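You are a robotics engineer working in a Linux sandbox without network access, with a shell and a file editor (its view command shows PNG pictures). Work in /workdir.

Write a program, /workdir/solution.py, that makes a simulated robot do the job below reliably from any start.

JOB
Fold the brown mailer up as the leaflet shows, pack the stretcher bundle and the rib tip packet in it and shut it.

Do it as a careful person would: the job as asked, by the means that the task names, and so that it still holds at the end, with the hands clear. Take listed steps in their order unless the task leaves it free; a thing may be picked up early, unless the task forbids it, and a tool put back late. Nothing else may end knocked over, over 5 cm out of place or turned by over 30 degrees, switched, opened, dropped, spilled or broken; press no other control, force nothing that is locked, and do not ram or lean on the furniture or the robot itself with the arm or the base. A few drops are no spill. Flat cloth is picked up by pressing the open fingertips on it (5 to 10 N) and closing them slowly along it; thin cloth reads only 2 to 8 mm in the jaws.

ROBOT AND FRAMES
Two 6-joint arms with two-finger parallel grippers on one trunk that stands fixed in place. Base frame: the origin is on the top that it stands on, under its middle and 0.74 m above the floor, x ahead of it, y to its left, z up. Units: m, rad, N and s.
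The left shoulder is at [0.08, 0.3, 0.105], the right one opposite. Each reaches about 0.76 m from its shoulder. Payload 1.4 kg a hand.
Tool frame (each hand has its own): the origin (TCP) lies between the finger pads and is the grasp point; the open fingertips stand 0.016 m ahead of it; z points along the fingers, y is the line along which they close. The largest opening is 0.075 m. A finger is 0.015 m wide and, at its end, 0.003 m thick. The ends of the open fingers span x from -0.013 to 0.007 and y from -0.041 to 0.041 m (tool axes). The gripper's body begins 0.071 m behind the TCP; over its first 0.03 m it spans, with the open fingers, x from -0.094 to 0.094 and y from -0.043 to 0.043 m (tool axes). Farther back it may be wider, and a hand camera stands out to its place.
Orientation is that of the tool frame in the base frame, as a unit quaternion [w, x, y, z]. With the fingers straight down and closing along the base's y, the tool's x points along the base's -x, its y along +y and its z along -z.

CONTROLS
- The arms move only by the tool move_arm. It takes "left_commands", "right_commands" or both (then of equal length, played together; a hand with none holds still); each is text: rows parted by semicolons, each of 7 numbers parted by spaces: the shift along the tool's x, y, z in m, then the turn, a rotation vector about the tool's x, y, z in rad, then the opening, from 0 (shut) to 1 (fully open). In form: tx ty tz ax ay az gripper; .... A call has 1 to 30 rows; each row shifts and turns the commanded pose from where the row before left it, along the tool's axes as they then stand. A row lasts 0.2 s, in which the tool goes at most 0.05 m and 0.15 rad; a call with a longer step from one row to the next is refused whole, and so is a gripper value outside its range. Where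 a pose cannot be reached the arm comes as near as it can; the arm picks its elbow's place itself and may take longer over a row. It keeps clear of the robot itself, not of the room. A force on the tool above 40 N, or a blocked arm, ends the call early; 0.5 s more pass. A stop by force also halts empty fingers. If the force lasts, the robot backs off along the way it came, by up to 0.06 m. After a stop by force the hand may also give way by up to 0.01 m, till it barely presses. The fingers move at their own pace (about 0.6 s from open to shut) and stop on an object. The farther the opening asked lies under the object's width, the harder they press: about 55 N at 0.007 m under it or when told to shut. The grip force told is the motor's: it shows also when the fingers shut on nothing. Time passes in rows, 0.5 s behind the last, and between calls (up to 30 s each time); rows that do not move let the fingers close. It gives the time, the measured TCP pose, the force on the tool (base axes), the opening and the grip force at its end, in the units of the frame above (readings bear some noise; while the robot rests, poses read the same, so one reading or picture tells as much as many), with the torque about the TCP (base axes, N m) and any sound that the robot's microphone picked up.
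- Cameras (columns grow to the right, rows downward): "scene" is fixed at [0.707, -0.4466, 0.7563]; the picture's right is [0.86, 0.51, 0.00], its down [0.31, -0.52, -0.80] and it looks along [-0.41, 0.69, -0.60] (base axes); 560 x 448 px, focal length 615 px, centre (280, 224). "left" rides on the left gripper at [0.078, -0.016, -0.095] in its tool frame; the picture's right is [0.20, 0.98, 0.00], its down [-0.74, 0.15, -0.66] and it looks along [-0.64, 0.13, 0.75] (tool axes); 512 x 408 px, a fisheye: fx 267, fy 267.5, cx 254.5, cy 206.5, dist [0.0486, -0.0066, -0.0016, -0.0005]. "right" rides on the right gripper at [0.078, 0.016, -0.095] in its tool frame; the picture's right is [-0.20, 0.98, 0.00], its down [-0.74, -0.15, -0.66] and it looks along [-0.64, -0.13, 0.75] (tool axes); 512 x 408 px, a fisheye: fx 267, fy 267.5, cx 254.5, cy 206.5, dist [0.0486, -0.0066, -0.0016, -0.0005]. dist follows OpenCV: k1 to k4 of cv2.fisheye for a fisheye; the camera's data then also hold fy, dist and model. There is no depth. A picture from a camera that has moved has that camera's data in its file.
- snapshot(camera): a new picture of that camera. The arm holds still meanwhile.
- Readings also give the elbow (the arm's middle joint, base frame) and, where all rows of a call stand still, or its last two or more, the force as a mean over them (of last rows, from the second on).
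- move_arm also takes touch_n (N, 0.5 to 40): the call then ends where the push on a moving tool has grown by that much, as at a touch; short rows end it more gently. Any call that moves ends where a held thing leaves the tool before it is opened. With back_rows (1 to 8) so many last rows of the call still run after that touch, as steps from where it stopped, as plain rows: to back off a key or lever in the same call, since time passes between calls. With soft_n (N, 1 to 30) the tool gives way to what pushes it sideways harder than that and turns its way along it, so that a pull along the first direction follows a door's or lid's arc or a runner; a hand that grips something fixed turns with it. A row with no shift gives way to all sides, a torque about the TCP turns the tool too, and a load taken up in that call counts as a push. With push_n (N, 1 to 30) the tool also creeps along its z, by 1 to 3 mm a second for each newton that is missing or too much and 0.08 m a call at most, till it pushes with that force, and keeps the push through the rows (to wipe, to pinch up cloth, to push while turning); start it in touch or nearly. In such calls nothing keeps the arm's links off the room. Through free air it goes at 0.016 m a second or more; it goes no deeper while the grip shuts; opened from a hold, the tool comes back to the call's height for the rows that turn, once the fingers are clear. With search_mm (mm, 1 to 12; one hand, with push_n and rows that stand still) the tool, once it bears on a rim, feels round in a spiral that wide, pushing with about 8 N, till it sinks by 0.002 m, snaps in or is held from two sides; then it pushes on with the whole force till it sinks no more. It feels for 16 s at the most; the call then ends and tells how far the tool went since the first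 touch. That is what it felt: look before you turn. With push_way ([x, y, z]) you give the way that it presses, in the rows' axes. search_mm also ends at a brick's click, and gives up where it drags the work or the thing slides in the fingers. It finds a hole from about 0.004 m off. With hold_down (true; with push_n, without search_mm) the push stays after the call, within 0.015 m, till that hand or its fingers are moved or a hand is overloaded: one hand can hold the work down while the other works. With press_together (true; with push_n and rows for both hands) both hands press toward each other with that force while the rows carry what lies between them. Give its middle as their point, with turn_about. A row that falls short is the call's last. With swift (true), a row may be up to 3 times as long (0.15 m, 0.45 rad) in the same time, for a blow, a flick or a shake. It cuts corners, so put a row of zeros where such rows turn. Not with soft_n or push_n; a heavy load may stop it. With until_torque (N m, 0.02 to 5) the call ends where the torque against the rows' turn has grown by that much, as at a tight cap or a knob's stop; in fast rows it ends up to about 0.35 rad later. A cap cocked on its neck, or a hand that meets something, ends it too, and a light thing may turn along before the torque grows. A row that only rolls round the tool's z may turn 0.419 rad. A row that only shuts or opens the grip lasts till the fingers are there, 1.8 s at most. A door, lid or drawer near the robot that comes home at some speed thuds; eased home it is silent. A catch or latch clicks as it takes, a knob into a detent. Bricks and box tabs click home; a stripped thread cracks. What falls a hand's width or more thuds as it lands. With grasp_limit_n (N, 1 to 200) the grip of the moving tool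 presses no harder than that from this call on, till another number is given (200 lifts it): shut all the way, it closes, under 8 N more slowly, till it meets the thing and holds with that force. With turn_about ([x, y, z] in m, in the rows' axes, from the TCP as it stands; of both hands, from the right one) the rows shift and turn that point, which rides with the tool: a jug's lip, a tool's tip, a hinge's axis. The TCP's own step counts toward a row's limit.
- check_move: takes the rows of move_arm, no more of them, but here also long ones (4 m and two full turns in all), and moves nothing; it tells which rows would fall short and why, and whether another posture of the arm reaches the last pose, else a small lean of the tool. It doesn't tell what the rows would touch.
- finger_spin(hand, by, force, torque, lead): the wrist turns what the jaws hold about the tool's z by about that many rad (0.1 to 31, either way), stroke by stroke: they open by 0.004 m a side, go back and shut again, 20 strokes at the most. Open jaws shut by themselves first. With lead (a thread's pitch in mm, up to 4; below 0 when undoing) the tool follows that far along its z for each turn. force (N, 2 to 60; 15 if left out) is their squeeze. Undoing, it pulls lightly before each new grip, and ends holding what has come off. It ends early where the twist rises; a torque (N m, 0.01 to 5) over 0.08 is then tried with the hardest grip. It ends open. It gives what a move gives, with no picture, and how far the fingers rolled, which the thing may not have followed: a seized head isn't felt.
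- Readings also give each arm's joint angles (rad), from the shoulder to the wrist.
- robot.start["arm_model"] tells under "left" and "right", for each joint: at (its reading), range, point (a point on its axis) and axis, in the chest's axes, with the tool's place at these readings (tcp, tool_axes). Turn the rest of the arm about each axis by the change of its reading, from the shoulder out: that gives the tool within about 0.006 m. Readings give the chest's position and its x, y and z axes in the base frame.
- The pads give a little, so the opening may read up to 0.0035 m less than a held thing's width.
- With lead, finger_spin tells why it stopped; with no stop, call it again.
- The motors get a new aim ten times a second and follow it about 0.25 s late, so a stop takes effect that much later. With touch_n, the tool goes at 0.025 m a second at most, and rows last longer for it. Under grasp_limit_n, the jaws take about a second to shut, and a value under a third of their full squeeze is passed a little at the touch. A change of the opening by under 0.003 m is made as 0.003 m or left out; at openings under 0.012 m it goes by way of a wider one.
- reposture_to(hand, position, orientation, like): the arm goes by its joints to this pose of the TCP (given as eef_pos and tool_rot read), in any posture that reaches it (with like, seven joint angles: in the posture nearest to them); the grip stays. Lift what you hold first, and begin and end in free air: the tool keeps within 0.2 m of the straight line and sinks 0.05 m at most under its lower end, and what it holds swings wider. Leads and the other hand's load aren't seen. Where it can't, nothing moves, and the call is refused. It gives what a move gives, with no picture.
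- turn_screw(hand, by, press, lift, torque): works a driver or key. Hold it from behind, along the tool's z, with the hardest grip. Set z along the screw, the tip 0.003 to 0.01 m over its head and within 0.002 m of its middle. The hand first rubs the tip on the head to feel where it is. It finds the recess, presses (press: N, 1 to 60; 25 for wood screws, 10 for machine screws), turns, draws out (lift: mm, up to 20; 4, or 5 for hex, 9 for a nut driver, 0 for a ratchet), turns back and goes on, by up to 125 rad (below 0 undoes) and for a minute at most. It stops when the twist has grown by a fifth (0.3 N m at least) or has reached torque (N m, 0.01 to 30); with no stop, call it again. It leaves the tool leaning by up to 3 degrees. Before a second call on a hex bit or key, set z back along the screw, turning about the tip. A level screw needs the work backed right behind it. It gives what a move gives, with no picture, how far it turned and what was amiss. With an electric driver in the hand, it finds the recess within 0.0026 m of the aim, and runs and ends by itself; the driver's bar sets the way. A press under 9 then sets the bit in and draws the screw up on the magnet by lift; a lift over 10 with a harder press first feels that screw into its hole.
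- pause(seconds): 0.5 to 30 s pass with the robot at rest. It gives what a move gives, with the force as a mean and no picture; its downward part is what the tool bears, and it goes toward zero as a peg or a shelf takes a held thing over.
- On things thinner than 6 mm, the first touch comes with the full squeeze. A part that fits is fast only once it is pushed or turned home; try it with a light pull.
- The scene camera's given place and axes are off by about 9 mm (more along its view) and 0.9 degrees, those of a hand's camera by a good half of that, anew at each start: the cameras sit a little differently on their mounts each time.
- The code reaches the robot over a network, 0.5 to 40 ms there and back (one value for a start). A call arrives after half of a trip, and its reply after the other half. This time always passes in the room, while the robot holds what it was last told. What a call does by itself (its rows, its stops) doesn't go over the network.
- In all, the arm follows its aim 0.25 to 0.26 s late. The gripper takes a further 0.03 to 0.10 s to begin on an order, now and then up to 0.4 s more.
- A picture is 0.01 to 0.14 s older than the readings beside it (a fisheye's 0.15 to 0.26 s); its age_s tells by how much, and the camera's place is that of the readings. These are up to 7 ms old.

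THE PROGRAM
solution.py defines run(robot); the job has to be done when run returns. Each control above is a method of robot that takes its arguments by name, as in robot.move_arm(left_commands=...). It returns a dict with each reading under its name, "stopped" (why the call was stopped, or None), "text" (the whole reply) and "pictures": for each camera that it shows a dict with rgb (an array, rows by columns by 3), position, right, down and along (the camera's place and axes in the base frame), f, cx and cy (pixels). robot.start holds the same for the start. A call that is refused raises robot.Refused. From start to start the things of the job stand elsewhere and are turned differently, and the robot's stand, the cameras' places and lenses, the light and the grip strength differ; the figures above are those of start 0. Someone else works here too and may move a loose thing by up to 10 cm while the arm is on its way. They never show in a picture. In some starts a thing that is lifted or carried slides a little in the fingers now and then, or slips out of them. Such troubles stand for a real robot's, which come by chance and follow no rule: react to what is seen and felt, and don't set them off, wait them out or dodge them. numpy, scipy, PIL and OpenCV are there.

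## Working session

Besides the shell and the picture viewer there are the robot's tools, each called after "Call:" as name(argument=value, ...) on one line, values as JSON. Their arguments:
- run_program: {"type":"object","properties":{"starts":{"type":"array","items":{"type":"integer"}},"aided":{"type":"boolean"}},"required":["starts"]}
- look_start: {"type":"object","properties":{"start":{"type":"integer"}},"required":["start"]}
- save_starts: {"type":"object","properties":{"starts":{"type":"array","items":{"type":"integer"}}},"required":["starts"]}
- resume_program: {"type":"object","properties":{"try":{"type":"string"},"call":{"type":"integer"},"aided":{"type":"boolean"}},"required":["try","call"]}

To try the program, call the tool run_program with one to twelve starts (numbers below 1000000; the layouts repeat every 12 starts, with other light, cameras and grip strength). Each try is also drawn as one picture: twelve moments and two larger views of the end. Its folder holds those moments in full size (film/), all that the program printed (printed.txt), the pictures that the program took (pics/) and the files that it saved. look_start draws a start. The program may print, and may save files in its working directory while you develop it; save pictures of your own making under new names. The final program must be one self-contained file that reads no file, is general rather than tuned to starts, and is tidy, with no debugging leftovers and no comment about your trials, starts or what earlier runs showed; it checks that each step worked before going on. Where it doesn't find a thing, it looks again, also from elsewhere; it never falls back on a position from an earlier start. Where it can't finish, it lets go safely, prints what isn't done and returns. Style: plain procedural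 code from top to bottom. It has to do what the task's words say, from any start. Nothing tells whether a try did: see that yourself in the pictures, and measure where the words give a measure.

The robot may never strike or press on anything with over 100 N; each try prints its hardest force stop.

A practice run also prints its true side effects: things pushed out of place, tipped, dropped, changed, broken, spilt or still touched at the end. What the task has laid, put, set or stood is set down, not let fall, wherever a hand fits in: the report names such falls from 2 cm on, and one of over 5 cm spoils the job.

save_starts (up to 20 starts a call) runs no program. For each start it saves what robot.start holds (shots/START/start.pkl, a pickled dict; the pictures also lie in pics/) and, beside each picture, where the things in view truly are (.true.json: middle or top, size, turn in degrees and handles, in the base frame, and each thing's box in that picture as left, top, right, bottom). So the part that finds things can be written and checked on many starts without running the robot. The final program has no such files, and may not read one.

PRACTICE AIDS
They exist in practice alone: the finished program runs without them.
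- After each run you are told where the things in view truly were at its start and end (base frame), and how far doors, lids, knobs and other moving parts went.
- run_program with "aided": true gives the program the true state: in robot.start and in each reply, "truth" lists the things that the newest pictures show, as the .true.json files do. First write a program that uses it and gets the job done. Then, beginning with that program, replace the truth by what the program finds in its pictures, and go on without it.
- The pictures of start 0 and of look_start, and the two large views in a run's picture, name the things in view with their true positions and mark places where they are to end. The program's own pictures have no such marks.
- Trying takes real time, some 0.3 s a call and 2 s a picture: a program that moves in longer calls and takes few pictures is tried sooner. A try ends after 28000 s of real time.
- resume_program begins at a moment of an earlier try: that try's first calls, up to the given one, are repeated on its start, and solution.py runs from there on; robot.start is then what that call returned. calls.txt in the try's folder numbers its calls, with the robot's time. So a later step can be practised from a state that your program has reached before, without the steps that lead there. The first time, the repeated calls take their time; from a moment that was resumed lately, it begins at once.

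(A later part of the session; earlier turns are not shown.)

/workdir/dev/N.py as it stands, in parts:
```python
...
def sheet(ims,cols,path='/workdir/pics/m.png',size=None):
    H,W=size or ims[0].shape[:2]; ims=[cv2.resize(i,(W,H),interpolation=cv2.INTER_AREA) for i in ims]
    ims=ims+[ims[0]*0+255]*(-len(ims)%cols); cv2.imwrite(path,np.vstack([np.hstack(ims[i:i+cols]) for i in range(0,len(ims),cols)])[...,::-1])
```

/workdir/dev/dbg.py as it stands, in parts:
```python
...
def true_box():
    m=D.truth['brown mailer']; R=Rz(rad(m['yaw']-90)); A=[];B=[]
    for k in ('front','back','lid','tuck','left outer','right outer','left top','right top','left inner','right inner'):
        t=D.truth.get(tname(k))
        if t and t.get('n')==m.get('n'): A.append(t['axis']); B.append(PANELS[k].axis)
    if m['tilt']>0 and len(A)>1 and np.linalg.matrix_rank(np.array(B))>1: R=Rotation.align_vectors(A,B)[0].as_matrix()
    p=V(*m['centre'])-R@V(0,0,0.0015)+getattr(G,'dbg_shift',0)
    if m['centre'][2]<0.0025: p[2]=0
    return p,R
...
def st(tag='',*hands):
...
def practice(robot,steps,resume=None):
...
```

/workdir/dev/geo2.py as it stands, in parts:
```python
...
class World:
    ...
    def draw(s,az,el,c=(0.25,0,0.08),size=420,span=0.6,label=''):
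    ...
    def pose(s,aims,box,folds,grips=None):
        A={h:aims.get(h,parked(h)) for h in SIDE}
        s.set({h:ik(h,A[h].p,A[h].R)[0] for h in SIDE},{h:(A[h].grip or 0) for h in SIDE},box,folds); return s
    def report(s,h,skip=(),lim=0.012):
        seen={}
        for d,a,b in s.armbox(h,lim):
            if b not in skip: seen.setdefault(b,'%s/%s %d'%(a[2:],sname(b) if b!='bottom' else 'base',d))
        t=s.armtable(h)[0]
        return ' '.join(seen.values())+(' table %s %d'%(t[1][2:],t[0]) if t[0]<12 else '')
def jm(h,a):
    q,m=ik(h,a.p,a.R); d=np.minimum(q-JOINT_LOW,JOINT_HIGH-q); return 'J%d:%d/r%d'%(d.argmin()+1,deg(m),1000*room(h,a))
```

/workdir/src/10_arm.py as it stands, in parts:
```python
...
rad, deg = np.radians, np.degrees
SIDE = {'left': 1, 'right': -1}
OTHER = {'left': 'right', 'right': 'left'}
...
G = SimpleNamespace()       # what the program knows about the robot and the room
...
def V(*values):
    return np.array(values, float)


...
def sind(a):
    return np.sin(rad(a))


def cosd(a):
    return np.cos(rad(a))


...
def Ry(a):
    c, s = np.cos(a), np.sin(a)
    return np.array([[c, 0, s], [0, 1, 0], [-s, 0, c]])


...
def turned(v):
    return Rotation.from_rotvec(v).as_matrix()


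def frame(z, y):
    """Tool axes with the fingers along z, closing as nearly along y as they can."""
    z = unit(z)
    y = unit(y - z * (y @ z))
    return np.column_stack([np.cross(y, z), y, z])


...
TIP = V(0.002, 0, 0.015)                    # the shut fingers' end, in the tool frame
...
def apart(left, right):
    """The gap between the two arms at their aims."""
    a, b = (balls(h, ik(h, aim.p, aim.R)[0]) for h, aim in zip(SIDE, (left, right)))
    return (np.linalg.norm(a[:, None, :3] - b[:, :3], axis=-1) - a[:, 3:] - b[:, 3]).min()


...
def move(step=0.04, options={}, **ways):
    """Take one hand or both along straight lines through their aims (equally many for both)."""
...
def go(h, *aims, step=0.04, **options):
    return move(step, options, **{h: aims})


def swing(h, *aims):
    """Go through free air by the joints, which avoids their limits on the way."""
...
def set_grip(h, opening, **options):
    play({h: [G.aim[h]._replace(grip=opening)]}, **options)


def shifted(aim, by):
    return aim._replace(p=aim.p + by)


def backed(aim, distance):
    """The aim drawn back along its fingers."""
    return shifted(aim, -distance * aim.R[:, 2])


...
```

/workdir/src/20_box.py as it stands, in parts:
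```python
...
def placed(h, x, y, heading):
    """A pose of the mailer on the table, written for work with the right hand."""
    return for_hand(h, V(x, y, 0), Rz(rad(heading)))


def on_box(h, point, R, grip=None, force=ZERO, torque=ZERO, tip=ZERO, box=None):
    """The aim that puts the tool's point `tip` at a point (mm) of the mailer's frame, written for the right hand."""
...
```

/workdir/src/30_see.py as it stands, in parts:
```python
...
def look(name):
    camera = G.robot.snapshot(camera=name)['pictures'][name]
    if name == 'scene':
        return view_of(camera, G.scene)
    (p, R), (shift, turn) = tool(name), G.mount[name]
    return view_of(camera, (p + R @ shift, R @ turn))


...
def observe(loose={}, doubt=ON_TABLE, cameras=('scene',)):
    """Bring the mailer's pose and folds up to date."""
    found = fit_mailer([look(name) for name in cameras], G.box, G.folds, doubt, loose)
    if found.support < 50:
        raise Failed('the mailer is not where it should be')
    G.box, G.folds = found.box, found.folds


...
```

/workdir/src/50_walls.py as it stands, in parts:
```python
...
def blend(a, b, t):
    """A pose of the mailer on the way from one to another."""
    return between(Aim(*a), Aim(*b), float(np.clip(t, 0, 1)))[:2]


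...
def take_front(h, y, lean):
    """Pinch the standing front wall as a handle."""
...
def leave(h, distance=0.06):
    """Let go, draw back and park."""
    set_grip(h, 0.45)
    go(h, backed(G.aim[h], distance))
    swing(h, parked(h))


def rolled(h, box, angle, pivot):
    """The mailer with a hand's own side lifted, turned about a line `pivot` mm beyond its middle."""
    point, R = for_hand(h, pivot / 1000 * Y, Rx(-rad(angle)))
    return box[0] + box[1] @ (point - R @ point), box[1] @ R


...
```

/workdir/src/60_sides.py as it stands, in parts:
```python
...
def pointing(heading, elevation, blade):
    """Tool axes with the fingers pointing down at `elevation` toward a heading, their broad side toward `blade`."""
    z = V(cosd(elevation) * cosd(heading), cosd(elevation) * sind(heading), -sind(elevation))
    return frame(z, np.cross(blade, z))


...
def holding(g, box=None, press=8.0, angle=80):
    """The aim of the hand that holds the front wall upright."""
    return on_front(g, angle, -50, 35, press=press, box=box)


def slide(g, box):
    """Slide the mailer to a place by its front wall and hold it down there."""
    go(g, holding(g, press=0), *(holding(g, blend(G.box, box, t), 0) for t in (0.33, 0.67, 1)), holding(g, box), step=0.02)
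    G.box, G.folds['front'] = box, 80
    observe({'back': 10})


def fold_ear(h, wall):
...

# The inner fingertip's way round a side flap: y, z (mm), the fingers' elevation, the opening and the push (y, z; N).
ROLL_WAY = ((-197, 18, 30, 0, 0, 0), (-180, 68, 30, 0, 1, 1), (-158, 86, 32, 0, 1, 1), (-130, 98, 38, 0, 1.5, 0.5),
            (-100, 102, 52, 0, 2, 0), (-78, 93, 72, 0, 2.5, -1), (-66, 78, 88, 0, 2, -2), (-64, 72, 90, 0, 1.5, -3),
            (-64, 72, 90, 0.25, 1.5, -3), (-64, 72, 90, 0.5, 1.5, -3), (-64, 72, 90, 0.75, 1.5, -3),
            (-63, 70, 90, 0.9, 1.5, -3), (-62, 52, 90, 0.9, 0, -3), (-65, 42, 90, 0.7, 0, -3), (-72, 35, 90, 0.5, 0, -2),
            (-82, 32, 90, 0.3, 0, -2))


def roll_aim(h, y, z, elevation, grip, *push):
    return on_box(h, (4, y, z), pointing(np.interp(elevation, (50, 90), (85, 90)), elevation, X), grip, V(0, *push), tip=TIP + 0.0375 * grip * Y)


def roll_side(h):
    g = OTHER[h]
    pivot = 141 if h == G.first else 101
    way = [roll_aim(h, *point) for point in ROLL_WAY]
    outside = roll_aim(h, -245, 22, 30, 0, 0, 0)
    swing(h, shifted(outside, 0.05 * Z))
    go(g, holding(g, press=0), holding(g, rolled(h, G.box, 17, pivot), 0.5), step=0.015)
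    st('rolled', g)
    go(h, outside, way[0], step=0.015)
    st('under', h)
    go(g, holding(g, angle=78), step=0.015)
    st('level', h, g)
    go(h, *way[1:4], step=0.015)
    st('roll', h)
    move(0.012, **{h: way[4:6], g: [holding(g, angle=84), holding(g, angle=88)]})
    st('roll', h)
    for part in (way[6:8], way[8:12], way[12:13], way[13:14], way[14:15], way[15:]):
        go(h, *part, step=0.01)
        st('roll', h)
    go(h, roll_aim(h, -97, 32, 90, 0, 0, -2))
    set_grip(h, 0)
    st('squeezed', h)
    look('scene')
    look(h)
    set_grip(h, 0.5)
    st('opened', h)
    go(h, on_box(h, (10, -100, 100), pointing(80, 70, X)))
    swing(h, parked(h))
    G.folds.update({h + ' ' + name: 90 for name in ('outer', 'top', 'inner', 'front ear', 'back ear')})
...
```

```bash
cd /workdir && python3 - <<'E'
s=open('src/60_sides.py').read()
a=s.index("# The inner fingertip's way")
s=s[:a]+'''# The inner fingertip's way round a side flap: y, z (mm), the fingers' elevation, the opening and the push (y, z; N).
ROLL_WAY = ((-197, 18, 30, 0, 0, 0), (-180, 68, 30, 0, 1, 1), (-158, 86, 32, 0, 1, 1), (-130, 98, 38, 0, 1.5, 0.5),
            (-100, 102, 52, 0, 2, 0), (-78, 93, 72, 0, 2.5, -1), (-66, 78, 88, 0, 2, -2), (-64, 72, 90, 0, 1.5, -3),
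            (-64, 72, 90, 0.25, 1.5, -3), (-64, 72, 90, 0.5, 1.5, -3), (-64, 72, 90, 0.75, 1.5, -3),
            (-63, 70, 90, 0.9, 1.5, -3), (-62, 52, 90, 0.9, 0, -3), (-65, 44, 90, 0.7, 0, -3), (-72, 40, 90, 0.5, 0, -2),
            (-81, 38, 90, 0.3, 0, -2))


def roll_aim(h, y, z, elevation, grip, *push, box=None):
    R = Ry(rad(np.interp(elevation, (50, 90), (0, 10)))) @ pointing(np.interp(elevation, (50, 90), (85, 90)), elevation, X)
    return on_box(h, (6, y, z), R, grip, V(0, *push), tip=TIP + 0.0375 * grip * Y, box=box)


def on_side(h, grip=None, press=0.0, box=None):
    """The aim that straddles the hand's own side wall."""
    return roll_aim(h, -95, 42, 90, 0, 0, -press, box=box)._replace(grip=grip)


def roll_side(h):
    g = OTHER[h]
    way = [roll_aim(h, *point) for point in ROLL_WAY]
    outside = roll_aim(h, -245, 22, 30, 0, 0, 0)
    swing(h, shifted(outside, 0.05 * Z))
    go(g, holding(g, press=0), holding(g, rolled(h, G.box, 17, 141 if h == G.first else 101), 0.5), step=0.015)
    st('rolled', g)
    go(h, outside, way[0], step=0.015)
    go(g, holding(g, angle=80), step=0.015)
    st('level', h, g)
    go(h, *way[1:4], step=0.015)
    move(0.012, **{h: way[4:6], g: [holding(g, angle=84), holding(g, angle=88)]})
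    st('roll', h)
    go(h, *way[6:13], step=0.01)
    st('roll', h)
    for aim in way[13:]:
        go(h, aim, step=0.01)
    go(h, on_side(h, 0, 2))
    set_grip(h, 0)
    st('squeezed', h)
    G.folds.update({h + ' outer': 90, h + ' top': 45, h + ' inner': 115, h + ' front ear': 90, h + ' back ear': 90})


def on_far_ear(h, angle, grip=None, press=0.0):
    """The aim that pinches the hand's own back ear from above, with the back wall at `angle`."""
    up, inward = V(-cosd(angle), 0, sind(angle)), V(sind(angle), 0, cosd(angle))
    R = frame(sind(47) * Y - cosd(47) * up, inward)
    return on_box(h, V(-54, -123, 1.5) + 42 * up, R, grip, -press * Z, np.cross(0.035 * Y - 0.042 * up, -press * Z))


def square_back():
    """Hold the back wall upright, so that its ear lets the first side wall click home."""
    h, g = G.first, OTHER[G.first]
    leave(g)
    box = placed(g, min(0.28, G.edge - 0.04), -0.035, 27)
    go(h, *(on_side(h, box=blend(G.box, box, t)) for t in (0.25, 0.5, 0.75, 1)), step=0.02)
    G.box = box
    st('carried', h)
    observe({'back': 15, 'lid': 5})
    pinch = on_far_ear(g, G.folds['back'], 0.5)
    swing(g, backed(pinch, 0.06))
    go(g, pinch, step=0.015)
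    st('at ear', g)
    set_grip(g, 0)
    go(g, on_far_ear(g, G.folds['back'], press=4))
    st('pinched', g)
    go(h, on_side(h, 0.36))
    st('loose', h)
    go(g, *(on_far_ear(g, a, press=4) for a in np.linspace(G.folds['back'], 91, 4)), step=0.015)
    st('square', g, h)
    go(h, on_side(h, 0, 2))
    set_grip(h, 0)
    st('squeezed', h)
    look('scene')


def side_place(h, heading):
    return placed(h, min(0.26, G.edge - 0.08), 0.09 if h == G.first else -0.025, heading)


def hold_first():
    g = OTHER[G.first]
    take_front(g, -50, 35)
    slide(g, side_place(G.first, 10))
'''
open('src/60_sides.py','w').write(s)
E
cd dev && cat > v5.py <<'E'
from geo2 import *
w=World(); w.edge=G.edge=0.295; G.offset={h:np.zeros(6) for h in SIDE}; G.first='right'
F={'front':88,'back':62,'right outer':90,'right top':45,'right inner':115,'right front ear':90,'right back ear':90}
G.box=side_place('right',14)
print([jm('right',roll_aim('right',*p)) for p in ROLL_WAY]); print([round(1000*apart(holding('left',angle=88),roll_aim('right',*p))) for p in ROLL_WAY])
b0=G.box; box=placed('left',0.255,-0.035,27)
print([jm('right',on_side('right',box=blend(b0,box,t))) for t in (0,.25,.5,.75,1)])
G.box=box; ims=[]
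for a,back in ((62,0.06),(62,0),(75,0),(91,0)):
    A={'left':backed(on_far_ear('left',a,0.5 if a==62 else 0.03),back),'right':on_side('right',0.2)}
    w.pose(A,box,dict(F,back=a)); print(a,jm('left',A['left']),round(1000*apart(A['left'],A['right'])),w.report('left'),'|',w.report('right'))
    ims+=[w.draw(170,35,c=box[0]+V(0,0,.08),size=380,span=0.55),w.draw(63,5,c=box[0]+V(0,0,.08),size=380,span=0.45)]
sheet(ims,4)
E
python3 v5.py
```

```text
['J5:28/r49', 'J5:28/r54', 'J5:31/r65', 'J5:39/r84', 'J4:43/r118', 'J4:22/r96', 'J4:4/r18', 'J4:2/r11', 'J4:3/r16', 'J4:4/r19', 'J4:5/r23', 'J4:6/r26', 'J4:9/r43', 'J4:11/r49', 'J4:12/r52', 'J4:12/r55']
[226, 192, 166, 135, 102, 62, 16, 7, 17, 28, 38, 43, 43, 40, 39, 39]
['J4:11/r52', 'J4:16/r71', 'J4:20/r87', 'J4:23/r101', 'J4:26/r98']
62 J4:21/r26 243  | f0+/Riw -4 f0-/Row 0 f0-/Rwt 1 f0-/Rfe 4 f1+/fw 8
62 J3:34/r40 206  table f2+ -9 | f0+/Riw -4 f0-/Row 0 f0-/Rwt 1 f0-/Rfe 4 f1+/fw 8
75 J4:35/r77 198 f0+/Lbe 0 f2-/Liw 8 f0+/bw 10 table f2+ 4 | f0+/Riw -4 f0-/Row 0 f0-/Rwt 1 f0-/Rfe 4 f1+/fw 8
91 J4:24/r105 171 f0+/Lbe 0 f2-/Liw 7 f0+/bw 10 table f2+ 11 | cam/lt -12 cam/l -8 f0+/Riw -4 cam/Rlw -1 f0-/Row 0 f0-/Rwt 1 f0-/Rfe 4 f0-/Rbe 7 f1+/fw 8
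```

View /workdir/pics/m.png

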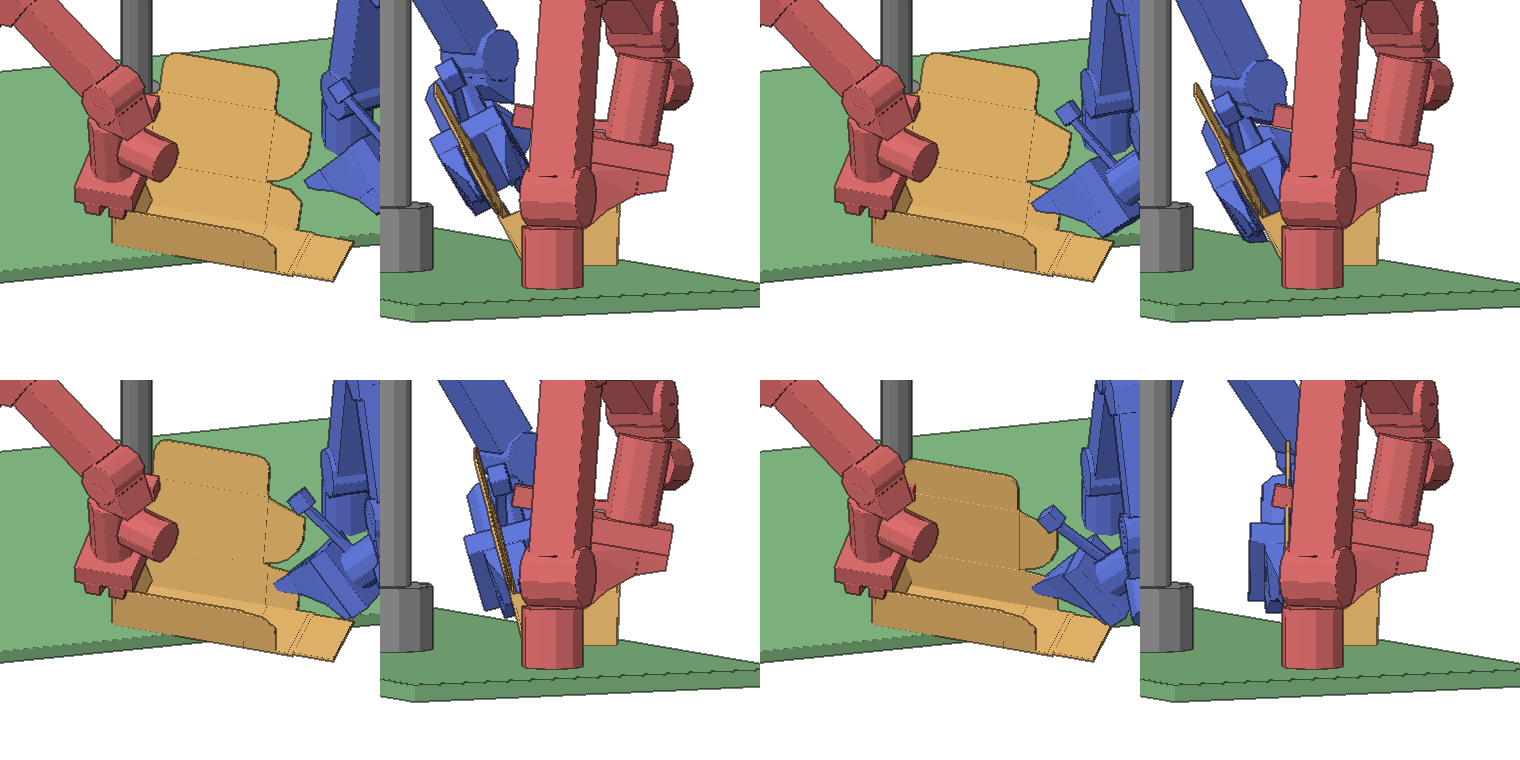

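```bash
cd /workdir && python3 - <<'E'
s=open('src/60_sides.py').read()
s=s.replace('''def roll_aim(h, y, z, elevation, grip, *push, box=None):
    R = Ry(rad(np.interp(elevation, (50, 90), (0, 10)))) @''','''def roll_aim(h, y, z, elevation, grip, *push, box=None, tilt=0):
    R = Ry(rad(np.interp(elevation, (50, 90), (0, tilt)))) @''')
s=s.replace("def on_side(h, grip=None, press=0.0, box=None):","def on_side(h, grip=None, press=0.0, box=None, tilt=0):").replace("-press, box=box)._replace","-press, box=box, tilt=tilt)._replace")
s=s.replace("frame(sind(47) * Y - cosd(47) * up, inward)","frame(sind(39) * Y - cosd(39) * up, inward)").replace("V(-54, -123, 1.5) + 42 * up","V(-54, -126, 1.5) + 44 * up")
s=s.replace("go(h, on_side(h, 0.36))","go(h, on_side(h, 0.36), on_side(h, tilt=12))").replace('''    go(h, on_side(h, 0, 2))
    set_grip(h, 0)
    st('squeezed', h)
    look''','''    go(h, on_side(h, 0, 2, tilt=12))
    set_grip(h, 0)
    st('squeezed', h)
    look''').replace("G.folds['back'], 91, 4","G.folds['back'], 89, 4")
open('src/60_sides.py','w').write(s)
E
cd dev; sed -i "s/on_side('right',0.2)/on_side('right',0.2,tilt=12)/; s/(91,0)/(88,0)/" v5.py; python3 v5.py; cd ..
cat > dev/x1.py <<'E'
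def side(): slide(OTHER[G.first],side_place(G.first,14)); roll_side(G.first)
def after():
    h,g=G.first,OTHER[G.first]
    go(h,on_side(h,None,14,tilt=12),step=0.005); st('pushed',h)
    go(h,on_side(h,None,0,tilt=12)); set_grip(h,0.5); st('opened',h)
    set_grip(g,0.4); st('free',g)
def run(robot): practice(robot,[side,square_back,after],'026_start5/s155')
E
dev/mk dev/x1.py
```

```text
['J5:28/r49', 'J5:28/r54', 'J5:31/r65', 'J5:39/r84', 'J4:44/r118', 'J4:27/r105', 'J4:13/r60', 'J4:12/r56', 'J4:13/r60', 'J4:14/r63', 'J4:15/r66', 'J4:15/r69', 'J4:19/r86', 'J4:21/r92', 'J4:22/r96', 'J4:22/r97']
[226, 192, 166, 135, 102, 63, 14, 4, 14, 24, 34, 39, 36, 31, 30, 30]
['J4:21/r95', 'J4:24/r90', 'J4:25/r83', 'J4:26/r79', 'J4:27/r77']
62 J4:25/r18 239  | f0+/Riw -4 f0+/Rfe 0 f0-/Row 0 f0-/Rwt 1 f1+/fw 6
62 J3:30/r40 195 cam/Llw 12 table f2+ 5 | f0+/Riw -4 f0+/Rfe 0 f0-/Row 0 f0-/Rwt 1 f1+/fw 6
75 J4:38/r77 184 f0+/Lbe 0 cam/Llw 12 | f0+/Riw -4 f0+/Rfe 0 f0-/Row 0 f0-/Rwt 1 f1+/fw 6
88 J4:28/r100 171 f0+/Lbe 0 cam/Llw 12 | cam/lt -6 f0+/Riw -4 cam/l -3 f0+/Rfe 0 f0-/Row 0 cam/Rlw 1 f0-/Rwt 1 f1+/fw 6 f0-/Rbe 9
```

```bash
cd /workdir && python3 - <<'E'
s=open('src/60_sides.py').read()
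s=s.replace("(-66, 78, 88, 0, 2, -2), (-64, 72, 90, 0, 1.5, -3),","(-66, 78, 80, 0, 2, -2), (-64, 72, 82, 0, 1.5, -3),").replace("(-64, 72, 90, 0.25, 1.5, -3), (-64, 72, 90, 0.5,","(-64, 72, 84, 0.25, 1.5, -3), (-64, 72, 87, 0.5,")
open('src/60_sides.py','w').write(s)
E
dev/mk dev/x1.py
```

```text
(no output)
```

Call:
resume_program(try="026_start5", call=155, aided=true)

```text
start 5: the program ran to its end; ended at 395 s after 32 calls; force stops 0; side effects: spares box left side is still touched; spares box left inner is still touched; picture: runs/029_start5/film.png
truly, at the start (base frame, m): brown mailer middle [0.166, 0.118, 0.002], turned 87.0 degrees; stretcher bundle middle [0.071, 0.634, 0.018], turned 77.0 degrees; brown mailer inside top [0.162, 0.118, 0.003], turned 87.0 degrees; rib tip packet middle [0.034, 0.496, 0.019], turned -12.0 degrees; brown mailer right front ear middle [0.258, 0.234, 0.002], turned to -0.0 degrees (shut 90.0, open 0.0); brown mailer right inner wall middle [0.178, 0.319, 0.002], turned to 0.0 degrees (shut 90.0, open 0.0); brown mailer right wall top middle [0.176, 0.285, 0.002], turned to 0.0 degrees (shut 90.0, open 0.0); brown mailer right outer wall middle [0.174, 0.25, 0.002], turned to -0.0 degrees (shut 90.0, open 0.0); brown mailer front wall middle [0.251, 0.113, 0.002], turned to 0.0 degrees (shut 90.0, open 0.0); brown mailer right back ear middle [0.09, 0.244, 0.002], turned to 0.0 degrees (shut 90.0, open 0.0); brown mailer left inner wall middle [0.154, -0.084, 0.002], turned to 0.0 degrees (shut 90.0, open 0.0); brown mailer left front ear middle [0.243, -0.008, 0.002], turned to -0.0 degrees (shut 90.0, open 0.0); brown mailer left wall top middle [0.156, -0.049, 0.002], turned to 0.0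 degrees (shut 90.0, open 0.0); brown mailer back wall middle [0.081, 0.123, 0.002], turned to -0.0 degrees (shut 90.0, open 0.0); brown mailer left outer wall middle [0.158, -0.015, 0.002], turned to -0.0 degrees (shut 90.0, open 0.0); brown mailer right lid wing middle [0.004, 0.24, 0.002], turned to 0.0 degrees (shut 90.0, open 0.0)
truly, at the end (base frame, m): brown mailer middle [0.272, 0.037, 0.002], turned 60.0 degrees; stretcher bundle middle [0.071, 0.634, 0.018], turned 77.0 degrees; brown mailer inside top [0.268, 0.039, 0.003], turned 60.0 degrees; rib tip packet middle [0.034, 0.496, 0.019], turned -12.0 degrees; brown mailer right back ear middle [0.28, 0.172, 0.031], turned to -1.2 degrees (shut 90.0, open 0.0); brown mailer left wall top middle [0.22, -0.054, 0.067], turned to 40.6 degrees (shut 90.0, open 0.0); brown mailer left inner wall middle [0.234, -0.03, 0.053], turned to 88.3 degrees (shut 90.0, open 0.0); brown mailer left outer wall middle [0.221, -0.053, 0.033], turned to 84.8 degrees (shut 90.0, open 0.0); brown mailer left front ear middle [0.254, -0.066, 0.035], turned to 88.3 degrees (shut 90.0, open 0.0); brown mailer left back ear middle [0.193, -0.031, 0.035], turned to 88.2 degrees (shut 90.0, open 0.0); brown mailer right outer wall middle [0.337, 0.152, 0.002], turned to 0.1 degrees (shut 90.0, open 0.0); brown mailer right lid wing middle [0.263, 0.172, 0.115], turned to -1.3 degrees (shut 90.0, open 0.0); brown mailer right wall top middle [0.354, 0.183, 0.002], turned to 0.8 degrees (shut 90.0, open 0.0); brown mailer right inner wall middle [0.371, 0.212, 0.003], turned to 0.9 degrees (shut 90.0, open 0.0); brown mailer left lid wing middle [0.152, -0.025, 0.116], turned to 0.5 degrees (shut 90.0, open 0.0); brown mailer front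 wall middle [0.323, 0.008, 0.032], turned to 80.6 degrees (shut 90.0, open 0.0)
truly, parts that move: brown mailer right front ear turns from 90 (shut) to 0 (open) degrees: -0 at the start, -6.2 to -0 on the way, -5.3 at the end; brown mailer right inner wall turns from 90 (shut) to 0 (open) degrees: 0 at the start, 0 to 3.1 on the way, 0.9 at the end; brown mailer right wall top turns from 90 (shut) to 0 (open) degrees: 0 at the start, 0 to 8 on the way, 0.8 at the end; brown mailer right outer wall turns from 90 (shut) to 0 (open) degrees: -0 at the start, -0 to 2.6 on the way, 0.1 at the end; brown mailer front wall turns from 90 (shut) to 0 (open) degrees: 0 at the start, 0 to 88.1 on the way, 80.6 at the end; brown mailer right back ear turns from 90 (shut) to 0 (open) degrees: 0 at the start, -4.1 to 0.6 on the way, -1.2 at the end; brown mailer left inner wall turns from 90 (shut) to 0 (open) degrees: 0 at the start, 0 to 116.2 on the way, 88.3 at the end; brown mailer left front ear turns from 90 (shut) to 0 (open) degrees: -0 at the start, -0 to 90.1 on the way, 88.3 at the end
   see: err [1 2 0] [0 0 0] 
159 rolled box 229,82,37 th 14 pitch -0 roll -14 |fw=81 bw=62 Lfe=-6 Low=3 Lwt=8 Liw=3 Rfe=84 Rbe=82 | l tip [59 48 36] err [ 3 -2  1] 1deg w2.4
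161 level box 227,78,0 th 13 |fw=81 bw=62 Lfe=-6 Rfe=84 Rbe=82 Row=13 Rwt=9 Riw=8 | r tip [  11 -196   14] err [ 2 -2 -3] 1deg w0.0 | l tip [58 48 35] err [0 1 3] 2deg w2.4
163 roll box 227,77,0 th 13 |fw=88 bw=62 Lfe=-6 Rfe=90 Rbe=91 Row=90 Rwt=29 Riw=13 | r tip [  6 -72  96] err [-1  2  3] 1deg w0.0
164 roll box 228,77,0 th 13 |fw=88 bw=62 Lfe=-6 Rfe=89 Rbe=92 Row=87 Rwt=70 Riw=29 | r tip [  7 -80  59] err [ 0 11  7] 3deg w67.2
169 squeezed box 228,77,0 th 13 |fw=88 bw=62 Lfe=-6 Rfe=90 Rbe=89 Row=90 Rwt=43 Riw=114 | r tip [  6 -92  49] err [-1 -2  7] 1deg w14.3
169 == side done box 228,77,0 th 13 |fw=88 bw=62 Lfe=-6 Rfe=90 Rbe=89 Row=90 Rwt=43 Riw=114
173 carried box 257,45,0 th -26 |fw=82 bw=63 Lfe=-5 Rfe=89 Rbe=89 Row=90 Rwt=39 Riw=116 | r tip [  7 -94  50] err [ 0 11  8] 3deg w14.3
   see: err [1 1 0] [0 0 1] Rwt+6
176 at ear box 257,45,0 th -26 |fw=82 bw=63? Lfe=-5? Rfe=89 Rbe=89 Row=90 Rwt=38 Riw=116 | l tip [-70 118  32] err [-1  3  0] 1deg w37.4
178 pinched box 258,44,0 th -26 |fw=82 bw=63? Lfe=-5? Rfe=89 Rbe=89 Row=90 Rwt=39 Riw=116 | l tip [-72 119  29] err [-2  3 -2] 1deg w2.1
179 loose box 258,44,0 th -26 |fw=81 bw=63 Lfe=-5? Rfe=89 Rbe=88 Row=88 Rwt=44 Riw=98 | r tip [  4 -91  44] err [-1  3  2] 2deg w27.3
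180 square box 262,37,6 th -32 pitch 6 roll -1 |fw=81 bw=63? Lfe=-5? Lbe=-4 Rfe=89 Rbe=90 Row=89 Rwt=42 Riw=103 | l tip [-71 119  29] err [6 6 6] 8deg w2.8 | r tip [  4 -90  41] err [0 0 5] 1deg w27.3
182 squeezed box 261,36,6 th -31 pitch 6 roll -2 |fw=81 bw=63? Lfe=-5? Lbe=-2 Rfe=90 Rbe=89 Row=90 Rwt=39 Riw=116 | r tip [  5 -91  40] err [ 3 -2  6] 2deg w18.5
183 == square_back done box 261,36,6 th -31 pitch 6 roll -2 |fw=81 bw=63? Lfe=-5? Lbe=-2 Rfe=90 Rbe=89 Row=90 Rwt=39 Riw=116
184 pushed box 262,36,6 th -31 pitch 6 roll -2 |fw=81 bw=63? Lfe=-5? Lbe=-2 Rfe=90 Rbe=89 Row=90 Rwt=39 Riw=116 | r tip [  5 -92  39] err [ 4 -2  5] 2deg w18.5
186 opened box 261,40,0 th -30 |fw=81 bw=63? Lfe=-5? Lbe=-3 Rfe=88 Rbe=89 Row=85 Rwt=41 Riw=89 | r tip [  7 -89  49] err [1 3 7] 2deg w37.4
187 free box 261,40,0 th -30 |fw=81 bw=63? Lfe=-5? Rfe=88 Rbe=88 Row=85 Rwt=41 Riw=88 | l tip [-68 121  26] err [ 1  8 -9] 3deg w30.1
187 == after done box 261,40,0 th -30 |fw=81 bw=63? Lfe=-5? Rfe=88 Rbe=88 Row=85 Rwt=41 Riw=88
```

```bash
cd /workdir && python3 - <<'E'
s=open('src/60_sides.py').read()
s=s.replace("go(h, on_side(h, 0.36), on_side(h, tilt=12))","go(h, roll_aim(h, -74, 46, 90, 0.62, 0, 0), roll_aim(h, -72, 48, 90, 0.7, 0, 0, tilt=12))\n    look(g)")
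s=s.replace('''    go(h, on_side(h, 0, 2, tilt=12))
    set_grip(h, 0)
''','''    for point in ROLL_WAY[14:]:
        go(h, roll_aim(h, *point, tilt=12), step=0.01)
        st('close', h)
    go(h, on_side(h, 0, 2, tilt=12))
    set_grip(h, 0)
''')
open('src/60_sides.py','w').write(s)
E
sed -i "s/practice(robot,\[side,square_back,after\],'026_start5\/s155')/practice(robot,[square_back,after],'029_start5\/s169')/" dev/x1.py; dev/mk dev/x1.py
```

```text
(no output)
```

Call:
resume_program(try="029_start5", call=169, aided=true)

```text
start 5: the program ran to its end; ended at 396 s after 21 calls; force stops 0; side effects: spares box left inner is still touched; picture: runs/030_start5/film.png
truly, at the start (base frame, m): brown mailer middle [0.166, 0.118, 0.002], turned 87.0 degrees; stretcher bundle middle [0.071, 0.634, 0.018], turned 77.0 degrees; brown mailer inside top [0.162, 0.118, 0.003], turned 87.0 degrees; rib tip packet middle [0.034, 0.496, 0.019], turned -12.0 degrees; brown mailer right front ear middle [0.258, 0.234, 0.002], turned to -0.0 degrees (shut 90.0, open 0.0); brown mailer right inner wall middle [0.178, 0.319, 0.002], turned to 0.0 degrees (shut 90.0, open 0.0); brown mailer right wall top middle [0.176, 0.285, 0.002], turned to 0.0 degrees (shut 90.0, open 0.0); brown mailer right outer wall middle [0.174, 0.25, 0.002], turned to -0.0 degrees (shut 90.0, open 0.0); brown mailer front wall middle [0.251, 0.113, 0.002], turned to 0.0 degrees (shut 90.0, open 0.0); brown mailer right back ear middle [0.09, 0.244, 0.002], turned to 0.0 degrees (shut 90.0, open 0.0); brown mailer left inner wall middle [0.154, -0.084, 0.002], turned to 0.0 degrees (shut 90.0, open 0.0); brown mailer left front ear middle [0.243, -0.008, 0.002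], turned to -0.0 degrees (shut 90.0, open 0.0); brown mailer left wall top middle [0.156, -0.049, 0.002], turned to 0.0 degrees (shut 90.0, open 0.0); brown mailer back wall middle [0.081, 0.123, 0.002], turned to -0.0 degrees (shut 90.0, open 0.0); brown mailer left outer wall middle [0.158, -0.015, 0.002], turned to -0.0 degrees (shut 90.0, open 0.0); brown mailer right lid wing middle [0.004, 0.24, 0.002], turned to 0.0 degrees (shut 90.0, open 0.0)
truly, at the end (base frame, m): brown mailer middle [0.268, 0.038, 0.002], turned 62.0 degrees; stretcher bundle middle [0.071, 0.634, 0.018], turned 77.0 degrees; brown mailer inside top [0.265, 0.04, 0.003], turned 62.0 degrees; rib tip packet middle [0.034, 0.496, 0.019], turned -12.0 degrees; brown mailer right back ear middle [0.272, 0.173, 0.031], turned to -1.4 degrees (shut 90.0, open 0.0); brown mailer left wall top middle [0.222, -0.051, 0.067], turned to 50.3 degrees (shut 90.0, open 0.0); brown mailer left inner wall middle [0.231, -0.033, 0.044], turned to 96.7 degrees (shut 90.0, open 0.0); brown mailer left outer wall middle [0.221, -0.052, 0.033], turned to 87.9 degrees (shut 90.0, open 0.0); brown mailer left back ear middle [0.191, -0.032, 0.035], turned to 89.0 degrees (shut 90.0, open 0.0); brown mailer right outer wall middle [0.33, 0.155, 0.002], turned to 0.5 degrees (shut 90.0, open 0.0); brown mailer right lid wing middle [0.255, 0.172, 0.115], turned to -1.3 degrees (shut 90.0, open 0.0); brown mailer right wall top middle [0.346, 0.186, 0.002], turned to 0.8 degrees (shut 90.0, open 0.0); brown mailer right inner wall middle [0.362, 0.217, 0.003], turned to 0.9 degrees (shut 90.0, open 0.0); brown mailer front wall middle [0.321, 0.011, 0.032], turned to 80.7 degrees (shut 90.0, open 0.0); brown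 mailer left lid wing middle [0.151, -0.028, 0.116], turned to 0.5 degrees (shut 90.0, open 0.0); brown mailer right front ear middle [0.379, 0.117, 0.031], turned to -5.4 degrees (shut 90.0, open 0.0)
truly, parts that move: brown mailer right front ear turns from 90 (shut) to 0 (open) degrees: -0 at the start, -6.2 to -0 on the way, -5.4 at the end; brown mailer right inner wall turns from 90 (shut) to 0 (open) degrees: 0 at the start, 0 to 3.1 on the way, 0.9 at the end; brown mailer right wall top turns from 90 (shut) to 0 (open) degrees: 0 at the start, 0 to 8 on the way, 0.8 at the end; brown mailer right outer wall turns from 90 (shut) to 0 (open) degrees: -0 at the start, -0 to 2.6 on the way, 0.5 at the end; brown mailer front wall turns from 90 (shut) to 0 (open) degrees: 0 at the start, 0 to 88.1 on the way, 80.7 at the end; brown mailer right back ear turns from 90 (shut) to 0 (open) degrees: 0 at the start, -3.9 to 0 on the way, -1.4 at the end; brown mailer left inner wall turns from 90 (shut) to 0 (open) degrees: 0 at the start, 0 to 120.7 on the way, 96.7 at the end; brown mailer left front ear turns from 90 (shut) to 0 (open) degrees: -0 at the start, -0 to 90.1 on the way, 89 at the end
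173 carried box 256,45,0 th -25 |fw=82 bw=63 Lfe=-5 Rfe=89 Rbe=89 Row=90 Rwt=39 Riw=116 | r tip [  5 -94  49] err [-1 11  7] 3deg w14.3
   see: err [2 1 0] [0 0 0] Rwt+6
176 at ear box 257,45,0 th -26 |fw=82 bw=63? Lfe=-5? Rfe=89 Rbe=89 Row=90 Rwt=38 Riw=116 | l tip [-72 116  32] err [-1  3  0] 1deg w37.4
178 pinched box 257,44,0 th -26 |fw=82 bw=63? Lfe=-5? Rfe=89 Rbe=89 Row=90 Rwt=39 Riw=116 | l tip [-74 117  30] err [-1  3 -2] 1deg w2.1
180 loose box 257,44,0 th -26 |fw=81 bw=63? Lfe=-5? Rfe=88 Rbe=87 Row=85 Rwt=40 Riw=86 | r tip [  5 -96  50] err [-2  1  3] 1deg w52.8
181 square box 255,41,0 th -29 |fw=81 bw=63? Lfe=-5? Lbe=-4 Rfe=88 Rbe=88 Row=82 Rwt=40 Riw=83 | l tip [-62 117  34] err [ 1  2 -1] 2deg w2.1 | r tip [ 10 -91  51] err [-2  2  3] 1deg w52.8
182 close box 254,41,0 th -29 |fw=81 bw=63? Lfe=-5? Lbe=-4 Rfe=89 Rbe=89 Row=87 Rwt=46 Riw=92 | r tip [ 10 -88  41] err [-2 -2  1] 0deg w37.8
183 close box 254,41,0 th -29 |fw=81 bw=63? Lfe=-5? Lbe=-4 Rfe=90 Rbe=90 Row=90 Rwt=52 Riw=104 | r tip [ 12 -91  40] err [ 0 -3  2] 1deg w21.7
185 squeezed box 258,41,0 th -28 |fw=81 bw=63? Lfe=-5? Lbe=-2 Rfe=90 Rbe=90 Row=90 Rwt=59 Riw=121 | r tip [ 11 -96  40] err [ 4 -3 -2] 2deg w8.0
186 == square_back done box 258,41,0 th -28 |fw=81 bw=63? Lfe=-5? Lbe=-2 Rfe=90 Rbe=90 Row=90 Rwt=59 Riw=121
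187 pushed box 258,41,0 th -27 |fw=81 bw=63? Lfe=-5? Lbe=-2 Rfe=90 Rbe=90 Row=90 Rwt=60 Riw=120 | r tip [ 10 -97  37] err [ 4 -4 -5] 2deg w8.4
189 opened box 257,41,0 th -28 |fw=81 bw=63? Lfe=-5? Lbe=-2 Rfe=89 Rbe=89 Row=88 Rwt=51 Riw=97 | r tip [ 11 -94  39] err [ 3 -2 -3] 1deg w37.4
190 free box 257,41,0 th -28 |fw=81 bw=63? Lfe=-5? Rfe=89 Rbe=89 Row=88 Rwt=50 Riw=97 | l tip [-64 120  27] err [ 0  5 -8] 2deg w30.1
190 == after done box 257,41,0 th -28 |fw=81 bw=63? Lfe=-5? Rfe=89 Rbe=89 Row=88 Rwt=50 Riw=97
```

```bash
cd /workdir
python3 - <<'E'
s=open('src/60_sides.py').read()
a=s.index("ROLL_WAY = "); b=s.index("def roll_aim")
s=s[:a]+'''ROLL_WAY = ((-197, 18, 30, 0, 0, 0), (-180, 68, 30, 0, 1, 1), (-158, 86, 32, 0, 1, 1), (-130, 98, 38, 0, 1.5, 0.5),
            (-100, 100, 52, 0, 2, 0), (-82, 90, 72, 0, 2, -1), (-73, 77, 80, 0, 1.5, -2), (-71, 68, 82, 0, 1, -3),
            (-71, 68, 84, 0.25, 0.5, -3), (-71, 68, 87, 0.5, 0.5, -3), (-71, 68, 90, 0.75, 0.5, -3),
            (-70, 64, 90, 0.8, 0.5, -3), (-70, 48, 90, 0.8, 0, -4), (-73, 42, 90, 0.55, 0, -4), (-79, 38, 90, 0.35, 0, -4),
            (-85, 36, 90, 0.22, 0, -4))


'''+s[b:]
s=s.replace('''    go(h, *way[6:13], step=0.01)
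    st('roll', h)
    for aim in way[13:]:
        go(h, aim, step=0.01)
    go(h, on_side(h, 0, 2))''','''    go(h, *way[6:12], step=0.01)
    st('roll', h)
    for aim in way[12:]:
        go(h, aim, step=0.01)
        st('roll', h)
    go(h, on_side(h, 0, 4))''').replace("roll_aim(h, -95, 42, 90,","roll_aim(h, -96, 38, 90,")
open('src/60_sides.py','w').write(s)
E
cat > dev/x1.py <<'E'
def be():
    h=G.first
    slide(OTHER[G.first],side_place(G.first,28)); fold_ear(G.first,'back')
def pushup():
    h=G.first
    def behind(a,gap,y=-88): return on_box(h,V(-54,y,1.5)+40*V(-cosd(a),0,sind(a))-gap*X,pointing(88,45,-Y-0.05*X),0.0,tip=TIP)
    a=G.folds['back']
    swing(h,backed(behind(a,14,-125),0.06)); go(h,behind(a,14,-125),behind(a,12),step=0.015); st('behind',h)
    go(h,behind(80,2),behind(97,0),step=0.008); st('pushed',h)
    go(h,behind(70,14),step=0.005); st('eased',h)
    go(h,behind(70,16,-125),backed(behind(70,16,-125),0.08),step=0.015); observe({'back':15})
def side(): slide(OTHER[G.first],side_place(G.first,14)); roll_side(G.first)
def after():
    h,g=G.first,OTHER[G.first]
    set_grip(h,0.5); st('opened',h)
def run(robot): practice(robot,[pushup,side,after],'026_start5/s155')
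E
dev/mk dev/x1.py; cd dev; cat > v6.py <<'E'
from geo2 import *
w=World(); w.edge=G.edge=0.295; G.offset={h:np.zeros(6) for h in SIDE}; G.first=h='right'
G.box=placed(h,0.232,0.085,28)
def behind(a,gap,y=-88): return on_box(h,V(-54,y,1.5)+40*V(-cosd(a),0,sind(a))-gap*X,pointing(88,45,-Y-0.05*X),0.0,tip=TIP)
for a,A in ((62,backed(behind(62,14,-125),0.06)),(62,behind(62,14,-125)),(62,behind(62,12)),(80,behind(80,2)),(93,behind(93,2))):
    w.pose({h:A,'left':holding('left')},G.box,{'front':82,'back':a,'right back ear':82}); print(a,jm(h,A),w.report(h))
E
python3 v6.py
```

```text
62 J4:26/r99 
62 J6:32/r99 
62 J6:20/r88 f1-/Rlw -9 f0+/bw -2 f0+/Rbe -2 f0+/l 8
80 J6:20/r90 f0+/Rbe -6 f0+/bw -5 f1-/Rlw -5 f0-/l 0
93 J6:20/r90 f1+/Rlw -4 f0+/bw -3 f0+/Rbe -2 f0+/l 10 cam/lt 11
```

```bash
cd /workdir && python3 - <<'E'
new='''    def behind(a,gap,y=-88):
        b=min(a-14,72); up, inward = V(-cosd(b), 0, sind(b)), V(sind(b), 0, cosd(b))
        return on_box(h,V(-54,y,1.5)+42*V(-cosd(a),0,sind(a))-gap*X,frame(sind(38)*Y-cosd(38)*up,inward),0.0,tip=TIP)
'''
s=open('dev/x1.py').read(); a=s.index('    def behind'); b=s.index("    a=G.folds"); open('dev/x1.py','w').write(s[:a]+new+s[b:])
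s=open('dev/v6.py').read(); a=s.index('def behind'); b=s.index("for a,A"); open('dev/v6.py','w').write(s[:a]+'if 1:\n'+new+s[b:])
E
dev/mk dev/x1.py; cd dev; python3 v6.py
```

```text
62 J3:15/r-23 
62 J3:9/r-14 
62 J3:8/r-18 plate/Rlw -10 f0+/bw 6 f0+/Rbe 7 f0+/l 9
80 J6:21/r52 plate/Rlw -10 f0+/bw -3 f0+/Rbe -2 f0+/l 6 cam/lt 8
93 J6:21/r79 plate/Rlw -10 f0+/bw -3 f0+/Rbe -2 f0+/l 7
```

```bash
cd /workdir && python3 - <<'E'
new='''    def behind(a,gap,y=-88):
        b=min(a-6,80); up, outward = V(-cosd(b), 0, sind(b)), V(-sind(b), 0, -cosd(b))
        return on_box(h,V(-54,y,1.5)+44*V(-cosd(a),0,sind(a))-gap*X,turned(-rad(14)*up)@frame(sind(60)*Y-cosd(60)*up,outward),0.0,tip=TIP)
'''
s=open('dev/x1.py').read(); a=s.index('    def behind'); b=s.index("    a=G.folds"); open('dev/x1.py','w').write(s[:a]+new+s[b:])
s=open('dev/v6.py').read(); a=s.index('    def behind'); b=s.index("for a,A"); open('dev/v6.py','w').write(s[:a]+new+s[b:])
E
dev/mk dev/x1.py; cd dev; python3 v6.py
```

```text
62 J3:12/r-37  table cam 1
62 J3:0/r-55 f2-/Rlw 7 table cam -17
62 J3:0/r-52 plate/Rlw -4 f0-/bw 7 f0-/l 7 f0-/Rbe 9 table cam -17
80 J3:18/r12 plate/Rlw -9 f0-/bw -2 f0-/l -1 f0-/Rbe 1 table cam 1
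93 J3:25/r39 plate/Rlw -6 f0-/bw -2 f0-/l 1 f0-/Rbe 1 table cam 7
```

```bash
cd /workdir && python3 - <<'E'
new='''    def behind(a,gap,y=-90): return on_box(h,V(-54,y,1.5)+25*V(-cosd(a),0,sind(a))-gap*X,pointing(84,49,-Y-0.05*X),0.0,tip=TIP)
'''
s=open('dev/x1.py').read(); a=s.index('    def behind'); b=s.index("    a=G.folds"); open('dev/x1.py','w').write((s[:a]+new+s[b:]).replace('behind(97,0)','behind(97,-4)'))
s=open('dev/v6.py').read(); a=s.index('    def behind'); b=s.index("for a,A"); open('dev/v6.py','w').write(s[:a]+new+s[b:])
E
dev/mk dev/x1.py; cd dev; python3 v6.py
```

```text
62 J4:33/r101 
62 J6:30/r102  table f2- 10
62 J6:19/r83 f1-/Rlw -3 f0+/bw -1 f0+/Rbe -1 table f2- 10
80 J6:19/r85 f0+/Rbe -5 f0+/bw -4 f1-/Rlw 0 f2+/Riw 12
93 J6:19/r85 cam/Rlw -4 f0+/bw -2 f0+/Rbe -1 cam/l 1 cam/lt 3 f2+/Riw 12
```

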